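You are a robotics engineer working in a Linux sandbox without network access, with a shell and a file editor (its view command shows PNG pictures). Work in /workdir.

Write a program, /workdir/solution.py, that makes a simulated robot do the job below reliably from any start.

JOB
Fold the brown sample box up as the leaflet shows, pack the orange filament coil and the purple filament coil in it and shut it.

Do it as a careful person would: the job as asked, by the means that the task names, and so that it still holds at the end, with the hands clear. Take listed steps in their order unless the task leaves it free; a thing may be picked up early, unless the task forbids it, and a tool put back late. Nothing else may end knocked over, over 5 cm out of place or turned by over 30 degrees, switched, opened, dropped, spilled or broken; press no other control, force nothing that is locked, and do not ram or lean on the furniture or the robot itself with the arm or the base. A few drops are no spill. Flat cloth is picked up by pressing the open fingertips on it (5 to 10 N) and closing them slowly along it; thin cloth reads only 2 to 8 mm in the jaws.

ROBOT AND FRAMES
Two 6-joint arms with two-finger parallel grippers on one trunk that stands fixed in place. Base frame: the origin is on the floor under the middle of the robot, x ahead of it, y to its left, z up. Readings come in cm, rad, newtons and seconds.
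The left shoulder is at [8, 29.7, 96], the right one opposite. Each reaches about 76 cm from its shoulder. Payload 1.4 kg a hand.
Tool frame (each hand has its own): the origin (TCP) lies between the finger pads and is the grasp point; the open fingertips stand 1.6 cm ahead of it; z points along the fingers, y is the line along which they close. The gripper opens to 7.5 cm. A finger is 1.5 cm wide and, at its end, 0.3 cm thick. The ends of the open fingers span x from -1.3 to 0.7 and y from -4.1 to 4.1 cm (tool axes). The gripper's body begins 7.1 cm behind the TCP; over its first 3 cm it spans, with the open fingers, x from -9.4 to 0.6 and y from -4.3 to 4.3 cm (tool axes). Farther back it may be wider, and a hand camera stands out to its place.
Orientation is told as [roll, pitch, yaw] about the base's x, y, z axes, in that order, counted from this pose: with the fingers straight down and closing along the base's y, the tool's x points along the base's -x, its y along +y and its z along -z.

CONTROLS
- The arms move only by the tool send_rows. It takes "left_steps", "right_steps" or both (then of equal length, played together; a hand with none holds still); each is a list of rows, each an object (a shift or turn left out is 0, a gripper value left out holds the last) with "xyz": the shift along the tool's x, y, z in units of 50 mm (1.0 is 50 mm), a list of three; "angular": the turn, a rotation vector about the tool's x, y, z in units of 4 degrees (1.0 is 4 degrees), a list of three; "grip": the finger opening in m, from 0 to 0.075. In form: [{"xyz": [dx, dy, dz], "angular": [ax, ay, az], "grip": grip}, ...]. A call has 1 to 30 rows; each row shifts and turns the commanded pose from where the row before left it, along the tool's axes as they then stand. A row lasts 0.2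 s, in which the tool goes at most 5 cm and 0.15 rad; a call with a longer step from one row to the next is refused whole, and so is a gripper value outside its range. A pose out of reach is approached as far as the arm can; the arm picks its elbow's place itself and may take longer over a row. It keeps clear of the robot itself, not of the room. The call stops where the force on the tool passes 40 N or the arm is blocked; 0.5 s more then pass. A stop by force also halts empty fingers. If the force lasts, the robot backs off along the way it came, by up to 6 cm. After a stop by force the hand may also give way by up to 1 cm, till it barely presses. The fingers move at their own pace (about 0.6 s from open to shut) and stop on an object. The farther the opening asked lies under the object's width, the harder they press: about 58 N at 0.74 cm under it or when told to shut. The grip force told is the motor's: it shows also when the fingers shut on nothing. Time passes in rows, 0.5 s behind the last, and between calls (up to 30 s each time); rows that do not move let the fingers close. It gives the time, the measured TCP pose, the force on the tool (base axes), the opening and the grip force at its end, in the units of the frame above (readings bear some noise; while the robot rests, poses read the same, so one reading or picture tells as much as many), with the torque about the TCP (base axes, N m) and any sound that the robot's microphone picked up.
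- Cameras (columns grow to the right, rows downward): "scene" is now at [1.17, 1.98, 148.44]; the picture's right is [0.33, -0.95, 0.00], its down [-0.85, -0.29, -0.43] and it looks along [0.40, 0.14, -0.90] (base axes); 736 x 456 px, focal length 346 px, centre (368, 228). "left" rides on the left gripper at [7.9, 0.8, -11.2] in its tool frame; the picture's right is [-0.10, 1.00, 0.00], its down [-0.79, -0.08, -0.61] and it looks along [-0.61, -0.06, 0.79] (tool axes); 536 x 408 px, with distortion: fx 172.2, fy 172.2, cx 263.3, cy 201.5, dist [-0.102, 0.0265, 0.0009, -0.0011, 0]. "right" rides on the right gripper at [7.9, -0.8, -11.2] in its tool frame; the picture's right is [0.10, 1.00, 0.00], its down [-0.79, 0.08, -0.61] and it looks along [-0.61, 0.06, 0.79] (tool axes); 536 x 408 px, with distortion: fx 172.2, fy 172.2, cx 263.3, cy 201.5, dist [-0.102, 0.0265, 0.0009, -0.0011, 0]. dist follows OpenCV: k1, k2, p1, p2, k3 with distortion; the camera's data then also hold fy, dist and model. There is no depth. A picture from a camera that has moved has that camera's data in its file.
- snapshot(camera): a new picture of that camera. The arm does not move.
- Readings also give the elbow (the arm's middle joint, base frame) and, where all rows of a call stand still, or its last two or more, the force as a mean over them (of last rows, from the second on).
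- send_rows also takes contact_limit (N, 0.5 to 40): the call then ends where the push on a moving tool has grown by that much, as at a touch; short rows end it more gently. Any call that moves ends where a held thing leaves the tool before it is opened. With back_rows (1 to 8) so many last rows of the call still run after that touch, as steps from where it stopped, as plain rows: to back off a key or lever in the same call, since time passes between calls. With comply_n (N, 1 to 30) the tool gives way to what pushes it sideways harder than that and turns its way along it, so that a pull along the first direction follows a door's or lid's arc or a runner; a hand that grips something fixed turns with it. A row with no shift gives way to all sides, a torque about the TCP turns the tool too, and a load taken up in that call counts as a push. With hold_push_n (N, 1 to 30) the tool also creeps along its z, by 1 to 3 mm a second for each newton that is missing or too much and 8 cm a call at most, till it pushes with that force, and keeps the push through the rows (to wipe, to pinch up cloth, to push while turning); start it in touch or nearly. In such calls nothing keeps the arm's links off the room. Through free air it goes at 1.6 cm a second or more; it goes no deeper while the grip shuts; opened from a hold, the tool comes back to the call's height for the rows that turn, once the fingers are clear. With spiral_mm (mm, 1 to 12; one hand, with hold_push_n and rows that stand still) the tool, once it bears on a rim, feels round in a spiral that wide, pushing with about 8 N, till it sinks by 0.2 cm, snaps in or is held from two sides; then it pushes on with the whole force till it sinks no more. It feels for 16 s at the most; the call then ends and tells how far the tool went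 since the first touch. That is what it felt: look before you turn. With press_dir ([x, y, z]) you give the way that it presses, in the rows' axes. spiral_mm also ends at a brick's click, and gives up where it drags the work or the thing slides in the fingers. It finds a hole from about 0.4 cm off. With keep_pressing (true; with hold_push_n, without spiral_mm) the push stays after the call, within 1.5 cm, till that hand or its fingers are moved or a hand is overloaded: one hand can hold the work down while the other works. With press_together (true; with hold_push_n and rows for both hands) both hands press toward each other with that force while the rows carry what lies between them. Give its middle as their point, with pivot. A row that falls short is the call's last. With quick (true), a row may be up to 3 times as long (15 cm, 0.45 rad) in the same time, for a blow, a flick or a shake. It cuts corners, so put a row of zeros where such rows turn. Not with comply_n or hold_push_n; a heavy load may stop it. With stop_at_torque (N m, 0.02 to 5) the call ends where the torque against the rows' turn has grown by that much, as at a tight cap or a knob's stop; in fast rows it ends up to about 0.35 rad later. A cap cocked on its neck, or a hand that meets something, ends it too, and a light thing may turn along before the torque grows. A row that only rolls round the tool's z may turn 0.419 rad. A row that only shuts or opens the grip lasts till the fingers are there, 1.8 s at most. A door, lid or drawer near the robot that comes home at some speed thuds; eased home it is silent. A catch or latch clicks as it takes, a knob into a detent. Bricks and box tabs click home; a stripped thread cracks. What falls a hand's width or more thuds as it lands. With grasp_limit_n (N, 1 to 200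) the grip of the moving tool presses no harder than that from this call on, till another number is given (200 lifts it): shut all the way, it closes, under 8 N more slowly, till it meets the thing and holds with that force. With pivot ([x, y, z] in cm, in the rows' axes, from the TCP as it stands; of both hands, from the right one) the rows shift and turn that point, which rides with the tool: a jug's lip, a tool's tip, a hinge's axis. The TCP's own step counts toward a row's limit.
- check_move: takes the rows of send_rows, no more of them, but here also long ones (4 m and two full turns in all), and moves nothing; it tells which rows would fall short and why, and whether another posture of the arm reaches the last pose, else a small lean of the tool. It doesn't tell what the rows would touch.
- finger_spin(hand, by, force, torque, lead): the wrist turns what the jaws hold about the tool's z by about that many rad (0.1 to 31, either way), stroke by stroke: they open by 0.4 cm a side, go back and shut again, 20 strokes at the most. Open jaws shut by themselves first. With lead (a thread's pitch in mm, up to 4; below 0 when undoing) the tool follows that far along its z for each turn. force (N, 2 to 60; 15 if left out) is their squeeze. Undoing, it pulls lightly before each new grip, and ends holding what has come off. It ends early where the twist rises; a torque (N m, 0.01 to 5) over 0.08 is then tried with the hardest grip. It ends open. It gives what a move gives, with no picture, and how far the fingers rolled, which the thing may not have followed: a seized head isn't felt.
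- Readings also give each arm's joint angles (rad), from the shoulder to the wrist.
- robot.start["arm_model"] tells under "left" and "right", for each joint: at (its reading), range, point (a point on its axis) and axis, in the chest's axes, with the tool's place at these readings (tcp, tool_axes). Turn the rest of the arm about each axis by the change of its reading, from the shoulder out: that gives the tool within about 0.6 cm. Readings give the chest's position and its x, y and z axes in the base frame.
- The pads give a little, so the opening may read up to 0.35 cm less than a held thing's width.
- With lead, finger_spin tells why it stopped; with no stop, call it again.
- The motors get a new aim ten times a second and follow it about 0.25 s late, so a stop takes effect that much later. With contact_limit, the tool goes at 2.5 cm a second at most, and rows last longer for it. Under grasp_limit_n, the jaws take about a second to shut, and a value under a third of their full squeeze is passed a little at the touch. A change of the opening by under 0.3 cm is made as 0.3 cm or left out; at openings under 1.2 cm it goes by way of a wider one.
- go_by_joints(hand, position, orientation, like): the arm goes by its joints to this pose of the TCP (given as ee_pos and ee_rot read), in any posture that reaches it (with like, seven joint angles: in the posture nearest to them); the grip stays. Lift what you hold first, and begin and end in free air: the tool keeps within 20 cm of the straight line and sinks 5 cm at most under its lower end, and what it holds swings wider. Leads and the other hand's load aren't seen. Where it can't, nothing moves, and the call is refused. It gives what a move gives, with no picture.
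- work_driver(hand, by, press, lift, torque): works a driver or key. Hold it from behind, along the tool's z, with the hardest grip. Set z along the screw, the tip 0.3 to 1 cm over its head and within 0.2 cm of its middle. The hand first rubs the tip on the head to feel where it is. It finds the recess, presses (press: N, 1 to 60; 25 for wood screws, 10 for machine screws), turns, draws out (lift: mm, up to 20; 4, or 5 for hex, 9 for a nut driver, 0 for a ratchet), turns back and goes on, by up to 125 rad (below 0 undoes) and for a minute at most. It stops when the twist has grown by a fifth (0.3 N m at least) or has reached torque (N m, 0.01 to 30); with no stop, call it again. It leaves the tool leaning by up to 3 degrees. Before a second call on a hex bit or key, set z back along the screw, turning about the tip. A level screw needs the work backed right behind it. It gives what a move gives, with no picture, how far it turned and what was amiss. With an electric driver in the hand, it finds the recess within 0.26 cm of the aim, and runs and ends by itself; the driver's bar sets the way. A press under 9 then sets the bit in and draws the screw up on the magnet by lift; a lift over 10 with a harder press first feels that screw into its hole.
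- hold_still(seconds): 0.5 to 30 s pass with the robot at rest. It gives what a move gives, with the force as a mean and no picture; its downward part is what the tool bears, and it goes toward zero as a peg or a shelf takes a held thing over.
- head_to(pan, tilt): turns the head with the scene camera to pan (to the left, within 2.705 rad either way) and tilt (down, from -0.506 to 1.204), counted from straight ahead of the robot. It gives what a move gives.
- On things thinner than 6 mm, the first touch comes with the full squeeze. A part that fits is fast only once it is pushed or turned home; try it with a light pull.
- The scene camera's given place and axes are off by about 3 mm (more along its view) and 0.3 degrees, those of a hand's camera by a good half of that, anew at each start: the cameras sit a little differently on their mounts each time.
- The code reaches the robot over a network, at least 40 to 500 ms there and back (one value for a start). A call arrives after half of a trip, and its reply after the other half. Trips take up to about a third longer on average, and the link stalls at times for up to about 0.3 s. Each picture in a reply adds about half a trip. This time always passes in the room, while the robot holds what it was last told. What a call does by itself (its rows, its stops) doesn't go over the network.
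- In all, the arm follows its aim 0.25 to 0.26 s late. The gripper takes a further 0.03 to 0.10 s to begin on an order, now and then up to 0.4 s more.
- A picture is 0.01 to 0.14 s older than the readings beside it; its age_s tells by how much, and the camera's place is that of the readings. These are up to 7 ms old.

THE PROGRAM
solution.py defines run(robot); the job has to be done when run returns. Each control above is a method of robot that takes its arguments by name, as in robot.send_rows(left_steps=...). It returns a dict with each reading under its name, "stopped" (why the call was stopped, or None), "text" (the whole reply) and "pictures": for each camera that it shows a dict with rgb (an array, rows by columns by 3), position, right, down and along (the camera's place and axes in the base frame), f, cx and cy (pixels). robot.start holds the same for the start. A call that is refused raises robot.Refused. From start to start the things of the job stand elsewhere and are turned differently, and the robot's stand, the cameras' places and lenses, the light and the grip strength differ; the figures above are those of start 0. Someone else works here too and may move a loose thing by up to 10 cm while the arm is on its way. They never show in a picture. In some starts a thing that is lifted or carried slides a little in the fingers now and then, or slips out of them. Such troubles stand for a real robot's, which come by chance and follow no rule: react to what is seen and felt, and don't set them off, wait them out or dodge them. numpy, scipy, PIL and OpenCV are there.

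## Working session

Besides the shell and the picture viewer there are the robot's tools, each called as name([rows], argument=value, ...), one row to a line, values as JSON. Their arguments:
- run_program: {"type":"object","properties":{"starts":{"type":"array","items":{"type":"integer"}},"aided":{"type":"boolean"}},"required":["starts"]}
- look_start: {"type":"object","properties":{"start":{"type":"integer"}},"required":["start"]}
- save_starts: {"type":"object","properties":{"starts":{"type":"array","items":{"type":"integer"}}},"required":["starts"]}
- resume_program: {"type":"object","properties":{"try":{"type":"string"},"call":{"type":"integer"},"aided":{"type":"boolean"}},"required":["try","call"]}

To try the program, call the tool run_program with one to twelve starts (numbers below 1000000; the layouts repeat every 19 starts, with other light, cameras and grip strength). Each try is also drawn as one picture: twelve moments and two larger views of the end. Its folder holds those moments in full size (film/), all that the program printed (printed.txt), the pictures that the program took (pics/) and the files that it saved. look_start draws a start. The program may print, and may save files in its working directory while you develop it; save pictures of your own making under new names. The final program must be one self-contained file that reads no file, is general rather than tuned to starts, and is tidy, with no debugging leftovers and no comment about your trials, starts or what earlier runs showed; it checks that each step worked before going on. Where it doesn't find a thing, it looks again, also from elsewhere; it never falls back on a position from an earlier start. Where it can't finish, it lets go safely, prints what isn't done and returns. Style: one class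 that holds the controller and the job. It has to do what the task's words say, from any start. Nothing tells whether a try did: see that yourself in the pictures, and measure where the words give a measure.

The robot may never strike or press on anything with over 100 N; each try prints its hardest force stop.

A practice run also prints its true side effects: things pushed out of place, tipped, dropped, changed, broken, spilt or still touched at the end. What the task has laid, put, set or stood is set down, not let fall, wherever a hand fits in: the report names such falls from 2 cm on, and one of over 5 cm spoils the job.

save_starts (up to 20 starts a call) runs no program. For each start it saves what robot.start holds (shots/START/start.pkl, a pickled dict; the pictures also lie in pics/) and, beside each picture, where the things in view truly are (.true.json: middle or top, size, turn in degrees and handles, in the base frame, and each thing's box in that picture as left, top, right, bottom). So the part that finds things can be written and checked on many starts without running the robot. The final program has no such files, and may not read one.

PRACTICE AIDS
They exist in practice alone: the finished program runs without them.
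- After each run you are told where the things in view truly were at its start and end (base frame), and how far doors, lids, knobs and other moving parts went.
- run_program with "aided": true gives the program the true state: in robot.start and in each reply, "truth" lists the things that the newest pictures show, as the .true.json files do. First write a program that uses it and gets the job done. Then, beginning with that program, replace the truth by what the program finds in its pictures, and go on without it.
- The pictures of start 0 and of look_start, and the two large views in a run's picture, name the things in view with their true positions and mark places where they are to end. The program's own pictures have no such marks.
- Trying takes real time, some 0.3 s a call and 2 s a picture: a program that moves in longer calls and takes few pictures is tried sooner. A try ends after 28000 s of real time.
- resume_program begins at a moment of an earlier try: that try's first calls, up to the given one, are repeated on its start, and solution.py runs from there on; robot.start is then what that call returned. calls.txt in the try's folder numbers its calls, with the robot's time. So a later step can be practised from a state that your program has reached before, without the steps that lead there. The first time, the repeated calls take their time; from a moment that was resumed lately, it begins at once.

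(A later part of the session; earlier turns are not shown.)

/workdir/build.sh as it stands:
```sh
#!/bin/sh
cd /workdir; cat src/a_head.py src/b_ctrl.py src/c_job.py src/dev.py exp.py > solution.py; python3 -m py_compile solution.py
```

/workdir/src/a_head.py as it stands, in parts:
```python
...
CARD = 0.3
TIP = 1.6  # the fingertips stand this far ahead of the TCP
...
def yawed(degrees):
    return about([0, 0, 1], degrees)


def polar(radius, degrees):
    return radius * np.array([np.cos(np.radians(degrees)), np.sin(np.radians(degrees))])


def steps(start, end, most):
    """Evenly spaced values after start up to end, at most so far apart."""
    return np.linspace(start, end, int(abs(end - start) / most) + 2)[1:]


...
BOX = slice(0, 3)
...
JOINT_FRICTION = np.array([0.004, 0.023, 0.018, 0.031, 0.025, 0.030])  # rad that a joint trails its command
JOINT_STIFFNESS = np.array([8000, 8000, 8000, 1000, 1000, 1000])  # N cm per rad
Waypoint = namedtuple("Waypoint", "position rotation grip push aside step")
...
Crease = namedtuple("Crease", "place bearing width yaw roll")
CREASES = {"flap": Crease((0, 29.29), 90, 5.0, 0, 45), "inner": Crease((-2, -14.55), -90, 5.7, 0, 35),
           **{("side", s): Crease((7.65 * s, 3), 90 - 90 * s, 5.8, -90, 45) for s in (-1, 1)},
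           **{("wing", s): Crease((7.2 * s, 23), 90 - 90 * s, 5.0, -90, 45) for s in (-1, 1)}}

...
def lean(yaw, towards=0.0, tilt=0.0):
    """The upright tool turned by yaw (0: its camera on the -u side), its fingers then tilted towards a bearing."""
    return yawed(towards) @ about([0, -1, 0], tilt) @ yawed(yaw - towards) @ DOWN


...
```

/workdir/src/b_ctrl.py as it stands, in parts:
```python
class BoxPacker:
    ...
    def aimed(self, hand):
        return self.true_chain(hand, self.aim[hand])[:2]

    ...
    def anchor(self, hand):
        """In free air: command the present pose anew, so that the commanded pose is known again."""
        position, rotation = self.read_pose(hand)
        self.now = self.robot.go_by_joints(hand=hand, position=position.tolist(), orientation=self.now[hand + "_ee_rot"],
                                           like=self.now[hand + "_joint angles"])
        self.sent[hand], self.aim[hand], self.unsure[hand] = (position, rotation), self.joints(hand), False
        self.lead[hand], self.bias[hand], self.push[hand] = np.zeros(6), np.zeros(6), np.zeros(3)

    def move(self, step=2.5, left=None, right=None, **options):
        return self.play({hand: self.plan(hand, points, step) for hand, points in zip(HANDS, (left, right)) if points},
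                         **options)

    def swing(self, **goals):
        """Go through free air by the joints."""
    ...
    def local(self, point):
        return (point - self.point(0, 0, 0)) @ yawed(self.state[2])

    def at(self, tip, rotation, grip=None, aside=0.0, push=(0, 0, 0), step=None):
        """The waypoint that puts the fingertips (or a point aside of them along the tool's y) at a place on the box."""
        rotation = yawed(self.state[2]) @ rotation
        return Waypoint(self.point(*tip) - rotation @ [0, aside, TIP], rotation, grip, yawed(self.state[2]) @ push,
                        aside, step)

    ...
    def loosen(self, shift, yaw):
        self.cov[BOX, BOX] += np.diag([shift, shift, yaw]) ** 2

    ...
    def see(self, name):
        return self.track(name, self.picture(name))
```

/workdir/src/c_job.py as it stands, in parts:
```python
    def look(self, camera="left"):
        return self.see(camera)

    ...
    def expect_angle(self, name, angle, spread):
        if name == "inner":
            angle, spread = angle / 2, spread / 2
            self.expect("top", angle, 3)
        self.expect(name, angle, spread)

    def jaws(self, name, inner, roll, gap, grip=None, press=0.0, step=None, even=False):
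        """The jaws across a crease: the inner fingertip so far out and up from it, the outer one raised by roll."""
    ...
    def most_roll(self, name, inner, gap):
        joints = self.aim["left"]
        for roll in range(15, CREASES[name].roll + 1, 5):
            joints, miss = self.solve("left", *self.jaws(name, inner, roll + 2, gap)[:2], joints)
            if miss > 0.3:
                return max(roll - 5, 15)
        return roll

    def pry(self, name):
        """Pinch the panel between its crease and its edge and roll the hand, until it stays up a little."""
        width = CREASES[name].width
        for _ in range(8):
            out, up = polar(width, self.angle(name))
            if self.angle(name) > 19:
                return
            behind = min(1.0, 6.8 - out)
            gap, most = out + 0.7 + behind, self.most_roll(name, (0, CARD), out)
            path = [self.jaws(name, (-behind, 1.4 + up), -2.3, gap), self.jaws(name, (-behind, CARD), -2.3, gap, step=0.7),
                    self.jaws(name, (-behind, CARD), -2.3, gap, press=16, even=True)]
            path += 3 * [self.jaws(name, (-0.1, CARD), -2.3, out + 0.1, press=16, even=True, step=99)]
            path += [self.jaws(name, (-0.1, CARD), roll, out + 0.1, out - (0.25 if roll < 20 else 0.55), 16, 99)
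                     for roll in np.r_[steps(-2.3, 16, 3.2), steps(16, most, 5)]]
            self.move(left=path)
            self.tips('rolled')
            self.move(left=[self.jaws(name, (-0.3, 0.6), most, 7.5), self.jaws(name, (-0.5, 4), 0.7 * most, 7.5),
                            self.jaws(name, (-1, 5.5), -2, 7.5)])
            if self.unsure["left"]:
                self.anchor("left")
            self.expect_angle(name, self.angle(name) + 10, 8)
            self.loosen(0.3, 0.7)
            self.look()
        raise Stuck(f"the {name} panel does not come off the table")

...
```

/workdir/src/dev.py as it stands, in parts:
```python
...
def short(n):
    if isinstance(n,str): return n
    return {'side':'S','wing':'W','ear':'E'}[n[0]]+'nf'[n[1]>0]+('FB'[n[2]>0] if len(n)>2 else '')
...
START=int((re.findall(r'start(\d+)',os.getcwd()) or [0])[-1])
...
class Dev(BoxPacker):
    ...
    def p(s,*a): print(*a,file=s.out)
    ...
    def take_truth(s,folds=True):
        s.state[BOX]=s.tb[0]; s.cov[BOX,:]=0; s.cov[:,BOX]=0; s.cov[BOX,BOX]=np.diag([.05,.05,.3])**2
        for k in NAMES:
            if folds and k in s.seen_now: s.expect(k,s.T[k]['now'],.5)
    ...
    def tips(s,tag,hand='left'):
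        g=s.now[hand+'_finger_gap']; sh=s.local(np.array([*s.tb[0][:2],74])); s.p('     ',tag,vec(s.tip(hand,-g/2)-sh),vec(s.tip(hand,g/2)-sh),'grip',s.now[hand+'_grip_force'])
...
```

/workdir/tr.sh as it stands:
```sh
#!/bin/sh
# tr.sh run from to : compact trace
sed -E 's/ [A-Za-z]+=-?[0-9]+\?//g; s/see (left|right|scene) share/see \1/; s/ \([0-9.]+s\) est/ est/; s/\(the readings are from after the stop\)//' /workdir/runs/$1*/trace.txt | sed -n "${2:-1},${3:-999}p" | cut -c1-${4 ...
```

```bash
cd /workdir; ./tr.sh 014_start37 1 75 150
```

```text
#1 t=2 R(-8.0,-45.0,22.0) d(-0.5,0.4,-0.1) F(5,-2,1) g0.0  | box(40.6,9.7,4.0)
#2 t=5 L(-3.2,12.1,10.0) d(-0.2,-0.3,-0.2) F(5,-2,-2) g0.0  | box(40.6,9.7,4.5)
#3 see left 0.75 est  (40.6,9.7,4.0) TRUE  | box(40.6,9.7,4.5)
#4 t=8 L(-3.2,15.1,5.9) d(-0.3,-0.3,0) F(3,-3,-1) g0.0  | box(40.6,9.7,4.5)
#5 see left 0.73 est  (40.6,9.7,4.0) TRUE  | box(40.6,9.7,4.5)
===== ('side', -1)
#6 t=12 L(-10.1,2.6,8.8) d(0.1,0.1,0) F(-3,3,-1) g7.5  | box(40.6,9.7,4.5)
#7 t=13 L(-6.6,3.0,4.0) d(-0.3,0.6,-0.2) F(0,-1,2) g7.5  | box(40.6,9.7,4.5)
#8 see left 0.70 est  (40.6,9.7,4.1) TRUE  | box(40.6,9.7,4.5)
#9 t=18 L(-7.5,3.0,0.3) d(0.1,0.4,-0.3) F(-4,2,16) g5.1  | box(40.4,9.7,4.4)
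      rolled (-11.4,3.3,3.5) (-7.5,3.3,0.3) grip 0.1
#10 t=21 L(-6.7,3.0,5.5) d(-0.3,0.2,-0.1) F(3,-2,-1) g7.5  | box(40.3,9.7,4.4)
#11 see left 0.65 est Sn=5 (40.4,9.7,4.4) TRUE  | box(40.3,9.7,4.4)
#12 t=27 L(-7.5,3.0,0.3) d(0.1,0.1,-0.3) F(-3,3,16) g5.2  | box(40.1,9.7,4.2)
      rolled (-11.5,3.1,3.5) (-7.5,3.1,0.2) grip 0.1
#13 t=30 L(-6.7,3.0,5.5) d(-0.3,0.2,-0.2) F(4,-3,-2) g7.5  | box(40.1,9.7,4.0)
#14 see left 0.62 est Sn=4 (40.2,9.6,4.2) TRUE  | box(40.1,9.7,4.0)
#15 t=35 L(-7.5,3.0,0.3) d(0.1,0.2,-0.1) F(-4,2,17) g5.4 Sn=44 | box(39.9,9.6,3.8)
      rolled (-11.5,3.2,3.7) (-7.4,3.3,0.3) grip 6.5
#16 t=38 L(-6.7,3.0,5.5) d(-0.2,0.3,-0.1) F(3,-2,-2) g7.5 Sn=14 | box(39.8,9.6,3.6)
#17 see left 0.64 est Sn=14 (40.0,9.7,3.7) TRUE Sn=14 | box(39.8,9.6,3.6)
#18 t=44 L(-7.5,3.0,0.3) d(0.1,0.2,-0.2) F(-4,2,16) g5.3 Sn=58 | box(39.5,9.5,3.5)
      rolled (-11.3,3.3,3.5) (-7.2,3.3,0.2) grip 8.7
#19 t=47 L(-6.7,3.0,5.5) d(-0.3,0.4,-0.2) F(4,-3,-1) g7.5 Sn=24 | box(39.5,9.6,3.3)
#20 see left 0.63 est Sn=22 (39.8,9.6,3.5) TRUE Sn=24 | box(39.5,9.6,3.3)
#21 t=51 L(-7.5,3.0,3.9) d(-0.5,0,0.1) F(-5,2,4) g0.5 Sn=82 | box(39.6,9.4,3.6)
#22 t=53 L(-7.7,3.0,3.9) d(0,-0.5,0.1) F(3,-4,-1) g0.5 Sn=82 | box(40.6,15.4,0.9)
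#23 t=56 L(-5.3,3.0,3.1) d(0.4,-0.3,0) F(-5,2,5) g0.2 Sn=124 | box(40.2,15.5,0.2)
      clamp rolled (-5.3,3.2,3.3) (-5.2,3.2,3.1) grip 49.8
#24 t=57 L(-2.8,3.0,1.8) d(-1.1,-0.4,0) F(-0,-2,15) g6.4 Sn=102 | box(40.7,15.5,1.4)
      anchored (-7.3,3.2,3.5) (-1.9,3.0,0.2) grip 0.1
#25 t=58 L(-2.3,3.0,1.4) d(-1.2,-0.4,0) F(2,-4,14) g5.1 Sn=113 | box(40.7,15.5,1.3)
      pressed (-6.5,3.1,2.5) (-2.0,3.1,0.2) grip 0.0
#27 t=66 L(-3.7,3.0,7.8) d(0.2,0.2,0.1) F(4,-1,1) g7.5 Sn=62 | box(40.6,15.6,1.1)
#28 see left 0.54 est Sn=94 (40.7,15.8,1.0) TRUE Sn=62 | box(40.6,15.6,1.1)
#29 t=67 L(-4.7,3.0,9.0) d(0.1,0.4,0.2) F(1,0,-3) g7.5 Sn=62 | box(40.6,15.6,1.1)
===== ('side', 1)
#30 t=71 L(10.4,3.0,8.9) d(-0.2,0.2,0.1) F(-9,3,-1) g7.5 Sn=62 | box(40.6,15.6,1.1)
#31 t=72 L(6.7,3.0,4.0) d(-0.2,0.2,-0.4) F(0,-1,0) g7.5 Sn=62 | box(40.6,15.6,1.1)
#32 see left 0.50 est Sn=62 (40.6,15.6,1.1) TRUE Sn=62 | box(40.6,15.6,1.1)
   TEXT stopped in row 9 (left hand): the force on the tool passed its limit at 40 N ; CMD=MEAS
#33 t=74 L(7.7,2.3,0.5) d(0,0,0) F(0,0,2) g7.3 Sn=61 | box(40.2,15.7,0.7)
      rolled (7.4,2.2,0.5) (14.7,2.1,0.2) grip 1.6
#34 t=79 L(6.7,3.0,5.5) d(0.4,-0.4,-0.3) F(-7,2,-1) g7.5 Sn=61 | box(39.8,16.0,1.1)
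#36 see left 0.60 est Sn=62 Sf=5 (40.1,16.0,1.2) TRUE Sn=61 | box(39.8,16.0,1.1)
#37 t=85 L(7.5,3.0,0.3) d(-1.0,-0.2,-0.6) F(-2,0,18) g5.4 Sn=61 Sf=48 | box(39.4,16.0,0.9)
      rolled (7.0,2.8,-0.2) (11.0,2.9,3.5) grip 8.4
#38 t=89 L(6.7,3.0,5.5) d(0,-0.3,0.1) F(-8,2,1) g7.5 Sn=61 Sf=18 | box(39.5,16.0,1.1)
#39 see left 0.58 est Sn=61 Sf=17 (39.3,16.2,0.9) TRUE Sn=61 Sf=18 | box(39.5,16.0,1.1)
#40 t=95 L(7.5,3.0,0.3) d(-1.0,-0.3,-0.7) F(0,-1,17) g5.1 Sn=61 Sf=68 | box(39.4,16.0,0.7)
      rolled (6.8,2.7,-0.3) (10.5,2.7,3.1) grip 5.5
#41 t=99 L(6.7,3.0,5.5) d(0.5,-0.3,0) F(-8,3,0) g7.5 Sn=61 Sf=32 | box(39.4,16.0,0.7)
#42 see left 0.51 est Sn=61 Sf=30 (39.1,16.2,0.7) TRUE Sn=61 Sf=32 | box(39.4,16.0,0.7)
#43 t=103 L(7.5,3.0,3.8) d(0.6,-0.1,0.6) F(6,0,4) g0.6 Sn=60 Sf=74 | box(38.5,16.1,0)
#44 t=106 L(4.9,3.0,2.6) d(-0.3,0.4,0.2) F(-3,0,10) g0.2 Sn=60 Sf=137 | box(40.2,16.1,1.4)
      clamp rolled (3.9,3.3,2.8) (4.0,3.3,3.0) grip 49.7
#45 t=107 L(2.6,3.0,1.6) d(0.6,-0.3,-0.1) F(2,1,9) g5.8 Sn=60 Sf=116 | box(39.3,15.8,0.9)
      anchored (0.8,2.9,0.2) (5.9,3.0,2.8) grip 0.0
#46 t=108 L(2.3,3.0,1.3) d(0.6,-0.2,-0.2) F(1,1,11) g5.2 Sn=60 Sf=124 | box(39.1,15.8,1.1)
      pressed (0.8,2.9,0.1) (5.6,3.0,2.2) grip 0.0
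#48 t=116 L(3.7,3.0,7.8) d(0.7,-0.5,0.1) F(-6,1,0) g7.5 Sn=60 Sf=69 | box(38.2,15.8,0.2)
#49 see left 0.52 est Sn=61 Sf=68 (37.7,16.1,0.1) TRUE Sn=60 Sf=69 | box(38.2,15.8,0.2)
#50 t=117 L(4.7,3.0,9.0) d(-0.5,0.1,-0.5) F(0,0,-4) g7.5 Sn=60 Sf=69 | box(38.2,15.8,0.2)
===== inner
#51 t=123 L(-2.0,-17.3,8.9) d(0,0.4,0.1) F(-6,6,0) g7.5 Sn=60 Sf=69 | box(38.2,15.8,0.2)
#52 t=124 L(-2.0,-13.6,4.0) d(-0.2,0.3,-0.4) F(0,1,1) g7.5 Sn=60 Sf=69 | box(38.2,15.8,0.2)
#53 see left 0.58 est Sn=60 Sf=69 (38.2,15.8,0.3) TRUE Sn=60 Sf=69 | box(38.2,15.8,0.2)
#54 t=129 L(-2.0,-14.4,0.3) d(0.2,0.1,-0.1) F(4,-2,15) g5.2 top=4 inner=33 Sn=60 Sf=69 | box(38.2,15.6,0.5)
      rolled (-1.7,-18.7,3.3) (-1.8,-14.4,0.4) grip 5.6
#55 t=132 L(-2.0,-13.6,5.5) d(0.1,-0.3,0.2) F(-4,6,0) g7.5 inner=10 Sn=60 Sf=69 | box(38.3,15.7,0.4)
#56 see left 0.57 est top=4 inner=3 Sn=60 Sf=69 (38.0,15.8,0.4) TRUE inner=10 Sn=60 Sf=69 | box(38.3,15.7,0.4)
#57 t=138 L(-2.0,-14.4,0.3) d(0.3,0.1,-0.1) F(3,-3,13) g5.2 top=4 inner=44 Sn=60 Sf=69 | box(38.3,15.4,0.5)
      rolled (-1.7,-18.6,3.3) (-1.7,-14.2,0.4) grip 8.1
#58 t=141 L(-2.0,-13.6,5.5) d(0.2,-0.3,0.1) F(-5,6,0) g7.5 inner=17 Sn=60 Sf=69 | box(38.3,15.4,0.7)
#59 see left 0.56 est top=8 inner=7 Sn=60 Sf=69 (38.0,15.7,0.5) TRUE inner=17 Sn=60 Sf=69 | box(38.3,15.4,0.7)
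```

```bash
cd /workdir; for r in 007_start18 008_start18 009_start18 010_start18 011_start18 012_start18 013_start94; do echo "== $r"; grep -n "grasp_limit" runs/$r/solution.py | cut -c1-220 | head -4; done; ./tr.sh 013_start94 1 70 140
```

```text
== 007_start18
== 008_start18
672:        d.move(left=[P(2.3,-1,7.5)._replace(grip=0)],grasp_limit_n=6); rest(d,1); g=d.now['left_finger_gap']
== 009_start18
663:        d.move(left=[P(3,w,7.5)._replace(grip=0)],grasp_limit_n=N) if 0 else d.play({'left':[Row(d.aim['left'],0,np.zeros(3),3.75,0)]},grasp_limit_n=N)
== 010_start18
== 011_start18
674:        d.play({'left':[Row(d.aim['left'],0,d.push['left'],0,0)]},grasp_limit_n=N if k==0 else 9); g=tips('shut')
679:        d.move(step=1.2,left=[P(-25,.6,g+1,0,ins),P(-15,1.5,7.5,0,ins+.3),P(2.5,1.2,7.5,0,d0)],grasp_limit_n=200); tips('free')
684:        d.move(step=1,left=[P(0,.3,.6,8,.2),P(0,.3,.3,8,.15,0)],grasp_limit_n=200); tips('clamp')
== 012_start18
684:            d.play({'left':[Row(d.aim['left'],0,d.push['left'],0,0)]},grasp_limit_n=12); g=h.tips('shut')
691:        d.move(step=1.5,left=[P(R,-.3,.6,7.5),P(R*.7,-.5,4,7.5),P(-2,-1,5,7.5)],grasp_limit_n=200); h.tips('free')
== 013_start94
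684:            d.play({'left':[Row(d.aim['left'],0,d.push['left'],0,0)]},grasp_limit_n=12); g=h.tips('shut')
691:        d.move(step=1.5,left=[P(R,-.3,.6,7.5),P(R*.7,-.5,4,7.5),P(-2,-1,5,7.5)],grasp_limit_n=200); h.tips('free')
RESUMED ('012_start94', 86) ee diff ['(0.01,0,-0.03)', '(-0.01,-0.01,0.02)']
#87 t=201 L(9.3,3.0,9.0) d(0.2,-0.2,0) F(-7,3,1) g6.0 Sn=24 Sf=77 Wf=26 | box(32.1,9.7,1.8)
#88 t=202 L(8.2,3.0,3.3) d(-0.1,-0.1,-0.3) F(0,2,1) g6.0 Sn=24 Sf=77 Wf=26 | box(32.1,9.7,1.8)
#89 t=203 L(8.2,3.0,3.3) d(0,-0.3,-0.4) F(1,1,6) g0.2 Sn=24 Sf=79 Wf=26 | box(32.1,9.7,1.6)
     clamp outer 0.62,2.84 inner 0.40,2.88 gap 0.22 grip 49.7 Fz 6 moved 0.0 angle 79.2
#90 t=208 L(4.9,3.0,1.7) d(-0.2,0,0.1) F(-1,-1,11) g0.3 Sn=24 Sf=144 Wf=26 EfF=-10 EfB=-10 | box(31.5,9.7,2.2) tilt1
     over outer -2.32,1.93 inner -2.48,1.67 gap 0.31 grip 50.2 Fz 11 moved -0.6 angle 143.5
   REST 3 Sn=24 Sf=147 Wf=26 EfF=-24 EfB=-24 | box(31.5,9.7,2.2) tilt1
#92 t=216 L(7.7,3.0,9.1) d(0,-0.1,0) F(-7,4,0) g7.0 Sn=24 Sf=85 Wf=26 EfF=-8 EfB=-9 | box(30.4,9.4,0.9)
     free outer 5.32,8.95 inner -1.71,9.25 gap 7.04 grip 0.1 Fz -0 moved -1.7 angle 85.4
   REST 4 Sn=24 Sf=85 Wf=26 EfF=-8 EfB=-9 | box(30.4,9.4,0.9)
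#94 t=222 L(8.4,3.0,9.1) d(0.1,-0.1,0) F(-6,3,0) g6.0 Sn=24 Sf=85 Wf=26 EfF=-8 EfB=-9 | box(30.4,9.4,0.9)
#95 t=223 L(7.9,3.0,3.3) d(-0.1,-0.1,-0.3) F(1,1,2) g6.0 Sn=24 Sf=85 Wf=26 EfF=-8 EfB=-9 | box(30.4,9.4,0.9)
#96 t=224 L(7.9,3.0,3.3) d(0.1,-0.3,-0.3) F(1,0,6) g0.2 Sn=24 Sf=83 Wf=26 EfF=-8 EfB=-9 | box(30.5,9.4,0.7)
     clamp outer 0.41,2.99 inner 0.19,3.02 gap 0.22 grip 49.9 Fz 6 moved 0.1 angle 83.3
   TEXT left hand OOR: row 19 (row 19: the arm would meet the robot's body; short by 0.2 cm and 0.07 rad)
#97 t=229 L(4.7,3.0,1.6) d(0,0,0) F(0,-1,7) g0.2 Sn=24 Sf=144 Wf=26 EfF=-15 EfB=-15 | box(30.0,9.5,0.7)
     over outer -2.44,1.73 inner -2.58,1.55 gap 0.23 grip 50.0 Fz 7 moved -0.4 angle 144.0
   REST 10 Sn=24 Sf=145 Wf=26 EfF=-20 EfB=-21 | box(30.0,9.5,0.7)
   TEXT left hand OOR: row 3 (row 3: the arm would meet the robot's body; short by 0.1 cm and 0.07 rad)
#99 t=241 L(4.9,3.2,1.9) d(0,0,0) F(1,-1,2) g1.8 Sn=24 Sf=132 Wf=26 EfF=-8 EfB=-8 | box(29.6,9.7,0.7)
     free outer -1.46,2.71 inner -2.49,1.18 gap 1.84 grip 0.1 Fz 2 moved -0.8 angle 131.7
   REST 4 Sn=24 Sf=131 Wf=26 EfF=-8 EfB=-8 | box(29.6,9.7,0.7)
#102 see left 0.53 est flap=24 Sn=24 Sf=131 Wf=26 EfF=-8 EfB=-8 (29.6,9.7,0.7) TRUE Sn=24 Sf=131 Wf=26 EfF=-8 EfB=-8 | box(29.6,9.7,0.7)
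#103 see scene 0.68 est flap=24 Sn=24 Sf=131 Wf=26 EfF=-8 EfB=-8 (29.6,9.7,0.7) TRUE Sn=24 Sf=131 Wf=26 EfF=-8 EfB=-8 | box(29.6,9.7,0.7)
```

```bash
cd /workdir; sed -i 's/JOINT_STIFFNESS = np.array(\[8000, 8000, 8000, 1000, 1000, 1000\])/JOINT_STIFFNESS = np.array([8000, 8000, 8000, 760, 760, 760])/' src/a_head.py
python3 - <<'E'
s=open('/workdir/src/c_job.py').read()
i=s.index("    def pry(self"); 
new='''    def review(self, name, angle, spread, shift=0.4):
        """Look at a panel that has just been let go."""
        if self.unsure["left"]:
            self.anchor("left")
        self.expect_angle(name, angle, spread)
        self.loosen(shift, 2 * shift)
        self.look()

    def pry(self, name, press):
        """Pinch the panel between its crease and its edge and roll the hand, so that it stays up a little."""
        out, up = polar(CREASES[name].width, self.angle(name))
        behind = min(1.0, 6.8 - out)
        gap, most = out + 0.7 + behind, min(self.most_roll(name, (0, CARD), out), 45)
        path = [self.jaws(name, (-behind, 1.4 + up), -2.3, gap), self.jaws(name, (-behind, CARD), -2.3, gap, step=0.7),
                self.jaws(name, (-behind, CARD), -2.3, gap, press=press, even=True)]
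        path += 3 * [self.jaws(name, (-0.1, CARD), -2.3, out + 0.1, press=press, even=True, step=99)]
        path += [self.jaws(name, (-0.1, CARD), roll, out + 0.1, out - (0.25 if roll < 20 else 0.55), press, 99)
                 for roll in np.r_[steps(-2.3, 16, 3.2), steps(16, most, 5)]]
        self.move(left=path)
        self.tips('rolled')
        self.move(left=[self.jaws(name, (-0.3, 0.6), most, 7.5), self.jaws(name, (-0.5, 4), 0.7 * most, 7.5),
                        self.jaws(name, (-1, 5.5), -2, 7.5)])
        self.review(name, self.angle(name) + 10, 8)

    def clamp(self, name):
        """Shut the jaws on the raised panel's edge, which stands it upright; gives the radius of the fingertips."""
        width, start = CREASES[name].width, self.angle(name)
        out, up = polar(width, start)
        depth = min(up - 0.1, 2.4)
        path = [self.jaws(name, (out - 6.2, up + 1.5), 0, 7), self.jaws(name, (out - 6.2, up - depth + 0.3), 0, 7, step=1)]
        for angle in np.arange(start, 89, 8):
            edge, gap = polar(width, angle), depth / np.tan(np.radians(angle)) + CARD
            gap = min(gap, out + CARD)
            path.append(self.jaws(name, (edge[0] + 0.15 - gap, edge[1] - depth + 0.15), 0, gap, press=3, step=99))
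        path.append(self.jaws(name, (-0.15, width - depth + 0.15), 0, CARD, 0, 3))
        self.move(left=path)
        self.tips('clamped')
        return width - depth

    def clamped(self, name, radius, angle, grip=0.0):
        return self.jaws(name, polar(radius, angle) + polar(CARD / 2, angle + 90) + [0, CARD / 2], angle - 90, CARD, grip, 3, 99)

    def bend(self, name, radius, angle):
        """Lay the clamped panel over as far as the wrist can follow, and let it go where it comes to rest."""
        angle = min(angle, 90 + self.most_roll(name, polar(radius, 135), CARD))
        self.move(left=[self.clamped(name, radius, a) for a in steps(90, angle, 5)])
        self.tips('clamp rolled')
        self.now = self.robot.hold_still(seconds=2)
        rest = 0.6 * angle - 5
        out, up = polar(CREASES[name].width, rest)
        self.move(left=[self.clamped(name, radius, a) for a in steps(angle, min(rest + 10, 90), 7)]
                  + [self.jaws(name, (out - 5, up - 1.5), 0, 7.5, step=1), self.jaws(name, (out - 5, up + 1.5), 0, 7.5)])
        self.review(name, rest, 10, 0.7)

    def press_over(self, name, angle, seconds=2, press=22):
        """With one fingertip holding the box down behind the crease, lay the panel over with the other."""
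        width, start = CREASES[name].width, self.angle(name)
        out, up = polar(width, start)
        behind = min(6.7 - out, width + 0.8)
        roll = min(self.most_roll(name, (-behind, CARD), 4), 35)
        radius = min(behind * np.sin(np.radians(roll)), width - 1.2)

        def pressing(angle):
            span = polar(radius, angle) + polar(CARD / 2, angle - 90) + [behind, -0.3]
            return self.jaws(name, (-behind, 0.45), np.degrees(np.arctan2(span[1], span[0])), np.hypot(*span),
                             press=press, step=99, even=True)

        path = [self.jaws(name, (-behind, up + 1.5), 2, 7.5), self.jaws(name, (-behind, CARD), 2, 7.5, step=1.2),
                self.jaws(name, (-behind, CARD), 2, 7.5, press=press)]
        shut = behind * np.cos(np.radians(roll)) + CARD
        path += [self.jaws(name, (-behind, CARD + 0.15 * part), 2 + part * (roll - 2), 7.5 + part ** 2 * (shut - 7.5),
                           press=press, step=99) for part in steps(0, 1, 0.11)]
        self.move(left=path)
        self.tips(f'anchored behind {behind:.1f} roll {roll} radius {radius:.1f}')
        self.move(left=[pressing(a) for a in steps(90 + roll, angle, 5)])
        self.tips('pressed')
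        self.now = self.robot.hold_still(seconds=seconds)
        rest = 0.6 * angle - 4
        out, up = polar(width, rest)
        self.move(left=[self.jaws(name, (-behind, CARD), 15, 7.5, press=15, step=1),
                        self.jaws(name, (-behind, CARD), 2, 7.5, step=1), self.jaws(name, (-behind, up + 1.5), 2, 7.5)])
        self.review(name, rest - 4, 10, 0.7)

    def carry(self, hand, place):
        """Slide the box, which that hand holds, to this x, y and yaw."""
        tip, rotation = self.local(self.aimed(hand)[0]), yawed(-self.state[2]) @ self.aimed(hand)[1]
        self.state[BOX] = place
        self.move(1.5, **{hand: [self.at(tip + rotation[:, 2] * TIP, rotation)]})
        self.loosen(0.5, 1.5)

    def raise_panel(self, name, rest, place=None):
        self.swing(left=self.jaws(name, (-1, 9), -2, 7.5))
        self.move(left=[self.jaws(name, (-1, 4), -2, 7.5)])
        self.look()
        for attempt in range(12):
            if self.angle(name) > rest - 4:
                break
            if self.angle(name) < 22:
                self.pry(name, 17)
            elif self.angle(name) < 48:
                radius = self.clamp(name)
                if place is not None:
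                    self.carry("left", place)
                self.bend(name, radius, self.ROLL)
            else:
                self.press_over(name, min((rest + 4) / 0.6, 178))
        self.move(left=[self.jaws(name, (-3, 9), 0, 7.5)])
'''
open('/workdir/src/c_job.py','w').write(s[:i]+new)
s=open('/workdir/src/a_head.py').read()
s=s.replace('''CREASES = {"flap": Crease((0, 29.29), 90, 5.0, 0, 45), "inner": Crease((-2, -14.55), -90, 5.7, 0, 35),
           **{("side", s): Crease((7.65 * s, 3), 90 - 90 * s, 5.8, -90, 45) for s in (-1, 1)},
           **{("wing", s): Crease((7.2 * s, 23), 90 - 90 * s, 5.0, -90, 45) for s in (-1, 1)}}''','''CREASES = {"flap": Crease((0, 29.29), 90, 5.0, 0, 60), "inner": Crease((-2, -14.55), -90, 5.7, 0, 45),
           **{("side", s): Crease((7.65 * s, 3), 90 - 90 * s, 5.8, -90, 55) for s in (-1, 1)},
           **{("wing", s): Crease((7.2 * s, 23), 90 - 90 * s, 5.0, -90, 60) for s in (-1, 1)}}''')
open('/workdir/src/a_head.py','w').write(s)
E
cat > exp.py <<'E'
def calib(d):
    d.take_truth()
    for k in range(2):
        d.swing(left=d.at((-3,12+3*k,10-4*k),lean(-10-40*k,-30,15+20*k),0))
        d.see('left')
def experiment(d):
    d.ROLL={18:125,37:143}.get(START,130)
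    d.swing(right=d.at((-8,-45,22),lean(0),0)) if d.take_truth() is None else 0
    calib(d)
    for name,a,pl in ((('side',-1),84,(40,16,0)),(('side',1),84,None),('inner',95,None)):
        d.p('=====',name); d.raise_panel(name,a,pl); print(short(name),round(d.angle(name)),end=' ')
    d.see('scene')
E
./build.sh
```

```text
(no output)
```

run_program(starts=[18,37,12], aided=true)

```text
start 18: the program ran to its end; ended at 219 s after 90 calls; force stops 1, the hardest at 40 N; side effects: none; picture: runs/015_start18/film.png
truly, at the start (base frame, cm): brown sample box middle [40.6, 9.7, 74.1], turned 4.0 degrees; orange filament coil middle [24.6, -18.2, 74.8], turned -127.0 degrees; brown sample box inside top [40.6, 9.9, 74.3], turned 4.0 degrees; purple filament coil middle [56.6, -15.0, 74.8], turned 155.0 degrees; brown sample box back wall middle [39.8, 20.8, 74.1], turned to -0.0 degrees (shut 90.0, open 0.0); brown sample box left back ear middle [29.3, 19.6, 74.1], turned to 0.0 degrees (shut 90.0, open 0.0); brown sample box left side middle [30.1, 8.9, 74.1], turned to -0.0 degrees (shut 90.0, open 0.0); brown sample box lid middle [38.9, 31.3, 74.1], turned to 0.0 degrees (shut 90.0, open 0.0); brown sample box left lid wing middle [29.5, 30.9, 74.1], turned to 0.0 degrees (shut 90.0, open 0.0); brown sample box right back ear middle [50.3, 21.3, 74.1], turned to 0.0 degrees (shut 90.0, open 0.0); brown sample box right side middle [51.2, 10.5, 74.1], turned to -0.0 degrees (shut 90.0, open 0.0); brown sample box front wall middle [41.5, -1.3, 74.1], turned to -0.0 degrees (shut 90.0, open 0.0); brown sample box left front ear middle [31.0, -1.8, 74.1], turned to -0.0 degrees (shut 90.0, open 0.0); brown sample box right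 lid wing middle [48.3, 32.4, 74.1], turned to 0.0 degrees (shut 90.0, open 0.0); brown sample box wall top middle [41.7, -4.5, 74.1], turned to -0.0 degrees (shut 90.0, open 0.0); brown sample box right front ear middle [52.0, -0.2, 74.1], turned to -0.0 degrees (shut 90.0, open 0.0)
truly, at the end (base frame, cm): brown sample box middle [38.6, 17.1, 74.2], turned -1.0 degrees; orange filament coil middle [24.6, -18.2, 74.8], turned -127.0 degrees; brown sample box inside top [38.6, 17.3, 74.3], turned -1.0 degrees; purple filament coil middle [56.6, -15.0, 74.8], turned 155.0 degrees; brown sample box inner wall middle [38.3, 2.3, 77.0], turned to 86.1 degrees (shut 90.0, open 0.0); brown sample box left front ear middle [30.1, 6.5, 77.0], turned to -0.8 degrees (shut 90.0, open 0.0); brown sample box wall top middle [38.3, 2.8, 74.2], turned to 1.3 degrees (shut 90.0, open 0.0); brown sample box front wall middle [38.4, 6.0, 74.2], turned to 0.1 degrees (shut 90.0, open 0.0); brown sample box right front ear middle [46.5, 6.1, 77.0], turned to 0.2 degrees (shut 90.0, open 0.0); brown sample box left side middle [30.3, 17.3, 77.0], turned to 77.4 degrees (shut 90.0, open 0.0); brown sample box right side middle [46.7, 16.9, 77.0], turned to 81.1 degrees (shut 90.0, open 0.0); brown sample box left back ear middle [30.6, 28.0, 77.0], turned to -0.9 degrees (shut 90.0, open 0.0); brown sample box back wall middle [38.9, 28.2, 74.2], turned to -0.1 degrees (shut 90.0, open 0.0); brown sample box right back ear middle [46.9, 27.7, 77.0], turned to 0.8 degrees (shut 90.0, open 0.0); brown sample box lid middle [39.1, 38.7, 74.1], turned to 0.1 degrees (shut 90.0, open 0.0); brown sample box left lid wing middle [29.7, 39.3, 74.2], turned to 0.2 degrees (shut 90.0, open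 0.0)
truly, parts that move: brown sample box back wall turns from 90 (shut) to 0 (open) degrees: -0 at the start, -0.2 to 0.3 on the way, -0.1 at the end; brown sample box left back ear turns from 90 (shut) to 0 (open) degrees: 0 at the start, -2.6 to 0.2 on the way, -0.9 at the end; brown sample box left side turns from 90 (shut) to 0 (open) degrees: -0 at the start, -0 to 135.8 on the way, 77.4 at the end; brown sample box lid turns from 90 (shut) to 0 (open) degrees: 0 at the start, -0.3 to 0.1 on the way, 0.1 at the end; brown sample box left lid wing turns from 90 (shut) to 0 (open) degrees: 0 at the start, 0 to 0.2 on the way, 0.2 at the end; brown sample box right back ear turns from 90 (shut) to 0 (open) degrees: 0 at the start, -13.2 to 0.9 on the way, 0.8 at the end; brown sample box right side turns from 90 (shut) to 0 (open) degrees: -0 at the start, -0 to 141.2 on the way, 81.1 at the end; brown sample box front wall turns from 90 (shut) to 0 (open) degrees: -0 at the start, -0.8 to 0.7 on the way, 0.1 at the end
Sn 81 Sf 81 inner 97

start 37: the program ran to its end; ended at 305 s after 111 calls; force stops 1, the hardest at 40 N; side effects: none; picture: runs/015_start37/film.png
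truly, at the start (base frame, cm): brown sample box middle [40.6, 9.7, 74.1], turned 4.0 degrees; orange filament coil middle [24.6, -18.2, 74.8], turned -127.0 degrees; brown sample box inside top [40.6, 9.9, 74.3], turned 4.0 degrees; purple filament coil middle [56.6, -15.0, 74.8], turned 155.0 degrees; brown sample box lid flap middle [38.2, 41.3, 74.1], turned to 0.0 degrees (shut 90.0, open 0.0); brown sample box left lid wing middle [29.5, 30.9, 74.1], turned to 0.0 degrees (shut 90.0, open 0.0); brown sample box lid middle [38.9, 31.3, 74.1], turned to 0.0 degrees (shut 90.0, open 0.0); brown sample box right lid wing middle [48.3, 32.4, 74.1], turned to 0.0 degrees (shut 90.0, open 0.0); leaflet middle [61.8, 34.1, 87.3], turned -86.0 degrees; brown sample box back wall middle [39.8, 20.8, 74.1], turned to -0.0 degrees (shut 90.0, open 0.0); third computer middle [11.5, 81.0, 82.6], turned 150.0 degrees; brown sample box left back ear middle [29.3, 19.6, 74.1], turned to 0.0 degrees (shut 90.0, open 0.0); brown sample box right back ear middle [50.3, 21.3, 74.1], turned to 0.0 degrees (shut 90.0, open 0.0)
truly, at the end (base frame, cm): brown sample box middle [33.8, 16.2, 74.2], turned -2.0 degrees; orange filament coil middle [24.6, -18.2, 74.8], turned -127.0 degrees; brown sample box inside top [33.8, 16.4, 74.3], turned -2.0 degrees; purple filament coil middle [56.6, -15.0, 74.8], turned 155.0 degrees; brown sample box inner wall middle [33.2, 2.0, 77.1], turned to 91.5 degrees (shut 90.0, open 0.0); brown sample box left front ear middle [25.1, 5.8, 77.0], turned to -0.8 degrees (shut 90.0, open 0.0); brown sample box wall top middle [33.2, 1.9, 74.2], turned to 6.3 degrees (shut 90.0, open 0.0); brown sample box front wall middle [33.4, 5.2, 74.2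], turned to 0.0 degrees (shut 90.0, open 0.0); brown sample box right front ear middle [43.6, 5.1, 75.5], turned to 0.1 degrees (shut 90.0, open 0.0); brown sample box left side middle [25.5, 16.6, 77.0], turned to 77.8 degrees (shut 90.0, open 0.0); brown sample box right side middle [44.0, 15.8, 75.5], turned to 28.0 degrees (shut 90.0, open 0.0); brown sample box left back ear middle [25.9, 27.3, 77.0], turned to -0.8 degrees (shut 90.0, open 0.0); brown sample box back wall middle [34.2, 27.3, 74.2], turned to -0.0 degrees (shut 90.0, open 0.0); brown sample box right back ear middle [44.4, 26.6, 75.5], turned to 0.3 degrees (shut 90.0, open 0.0); brown sample box lid middle [34.7, 37.8, 74.1], turned to 0.0 degrees (shut 90.0, open 0.0); brown sample box left lid wing middle [25.3, 38.6, 74.2], turned to 0.2 degrees (shut 90.0, open 0.0)
truly, parts that move: brown sample box lid flap turns from 90 (shut) to 0 (open) degrees: 0 at the start, 0 to 0 on the way, 0 at the end; brown sample box left lid wing turns from 90 (shut) to 0 (open) degrees: 0 at the start, 0 to 0.2 on the way, 0.2 at the end; brown sample box lid turns from 90 (shut) to 0 (open) degrees: 0 at the start, -0.3 to 0.1 on the way, 0 at the end; brown sample box right lid wing turns from 90 (shut) to 0 (open) degrees: 0 at the start, 0 to 0.6 on the way, 0.6 at the end; brown sample box back wall turns from 90 (shut) to 0 (open) degrees: -0 at the start, -0.2 to 0.3 on the way, -0 at the end; brown sample box left back ear turns from 90 (shut) to 0 (open) degrees: 0 at the start, -3.1 to 0.2 on the way, -0.8 at the end; brown sample box right back ear turns from 90 (shut) to 0 (open) degrees: 0 at the start, 0 to 0.5 on the way, 0.3 at the end; brown sample box inner wall turns from 90 (shut) to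 0 (open) degrees: -0 at the start, -0.1 to 155.7 on the way, 91.5 at the end
Sn 81 Sf 27 inner 97

start 12: the program ran to its end; ended at 277 s after 113 calls; force stops 5, the hardest at 40 N; side effects: none; picture: runs/015_start12/film.png
truly, at the start (base frame, cm): brown sample box middle [36.4, 14.1, 74.2], turned -5.0 degrees; orange filament coil middle [32.3, -21.4, 74.8], turned 78.0 degrees; brown sample box inside top [36.4, 14.3, 74.3], turned -5.0 degrees; purple filament coil middle [61.8, -16.3, 74.8], turned -154.0 degrees; brown sample box left side middle [25.9, 15.0, 74.2], turned to -0.0 degrees (shut 90.0, open 0.0); brown sample box left front ear middle [25.0, 4.3, 74.2], turned to 0.0 degrees (shut 90.0, open 0.0); brown sample box front wall middle [35.5, 3.1, 74.2], turned to 0.0 degrees (shut 90.0, open 0.0); brown sample box wall top middle [35.2, -0.1, 74.2], turned to -0.0 degrees (shut 90.0, open 0.0); brown sample box inner wall middle [35.0, -3.3, 74.2], turned to -0.0 degrees (shut 90.0, open 0.0); brown sample box left back ear middle [26.8, 25.7, 74.2], turned to -0.0 degrees (shut 90.0, open 0.0); brown sample box back wall middle [37.3, 25.2, 74.2], turned to -0.1 degrees (shut 90.0, open 0.0); brown sample box right side middle [46.9, 13.3, 74.2], turned to -0.0 degrees (shut 90.0, open 0.0); brown sample box right front ear middle [46.0, 2.5, 74.2], turned to 0.0 degrees (shut 90.0, open 0.0); brown sample box right back ear middle [47.8, 24.0, 74.2], turned to -0.0 degrees (shut 90.0, open 0.0); brown sample box lid middle [38.2, 35.7, 74.2], turned to 0.0 degrees (shut 90.0, open 0.0); brown sample box left lid wing middle [28.8, 36.8, 74.2], turned to -0.0 degrees (shut 90.0, open 0.0)
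truly, at the end (base frame, cm): brown sample box middle [41.0, 15.3, 74.2], turned -1.0 degrees; orange filament coil middle [32.3, -21.4, 74.8], turned 78.0 degrees; brown sample box inside top [41.0, 15.5, 74.3], turned -1.0 degrees; purple filament coil middle [61.8, -16.3, 74.8], turned -154.0 degrees; brown sample box inner wall middle [40.8, 1.0, 77.1], turned to 90.4 degrees (shut 90.0, open 0.0); brown sample box left front ear middle [32.7, 4.7, 77.0], turned to -0.0 degrees (shut 90.0, open 0.0); brown sample box wall top middle [40.8, 1.0, 74.2], turned to 6.3 degrees (shut 90.0, open 0.0); brown sample box front wall middle [40.9, 4.2, 74.2], turned to 0.1 degrees (shut 90.0, open 0.0); brown sample box right front ear middle [49.0, 4.4, 77.0], turned to -1.2 degrees (shut 90.0, open 0.0); brown sample box left side middle [32.9, 15.4, 77.0], turned to 80.2 degrees (shut 90.0, open 0.0); brown sample box right side middle [49.1, 15.2, 77.0], turned to 81.7 degrees (shut 90.0, open 0.0); brown sample box left back ear middle [33.0, 26.2, 77.0], turned to -0.0 degrees (shut 90.0, open 0.0); brown sample box back wall middle [41.2, 26.4, 74.2], turned to -0.1 degrees (shut 90.0, open 0.0); brown sample box right back ear middle [49.3, 26.0, 77.0], turned to -1.2 degrees (shut 90.0, open 0.0); leaflet middle [67.3, 24.2, 87.3], turned -91.0 degrees; brown sample box lid middle [41.3, 36.9, 74.1], turned to 0.1 degrees (shut 90.0, open 0.0)
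truly, parts that move: brown sample box left side turns from 90 (shut) to 0 (open) degrees: -0 at the start, -0 to 138.6 on the way, 80.2 at the end; brown sample box left front ear turns from 90 (shut) to 0 (open) degrees: 0 at the start, -7.8 to 0.5 on the way, -0 at the end; brown sample box front wall turns from 90 (shut) to 0 (open) degrees: 0 at the start, -0.2 to 1.9 on the way, 0.1 at the end; brown sample box wall top turns from 90 (shut) to 0 (open) degrees: -0 at the start, -0.7 to 17.7 on the way, 6.3 at the end; brown sample box inner wall turns from 90 (shut) to 0 (open) degrees: -0 at the start, -0.1 to 154.5 on the way, 90.4 at the end; brown sample box left back ear turns from 90 (shut) to 0 (open) degrees: -0 at the start, -7.8 to 0.2 on the way, -0 at the end; brown sample box back wall turns from 90 (shut) to 0 (open) degrees: -0.1 at the start, -0.2 to 0.5 on the way, -0.1 at the end; brown sample box right side turns from 90 (shut) to 0 (open) degrees: -0 at the start, -0 to 142.3 on the way, 81.7 at the end
Sn 81 Sf 82 inner 95
```

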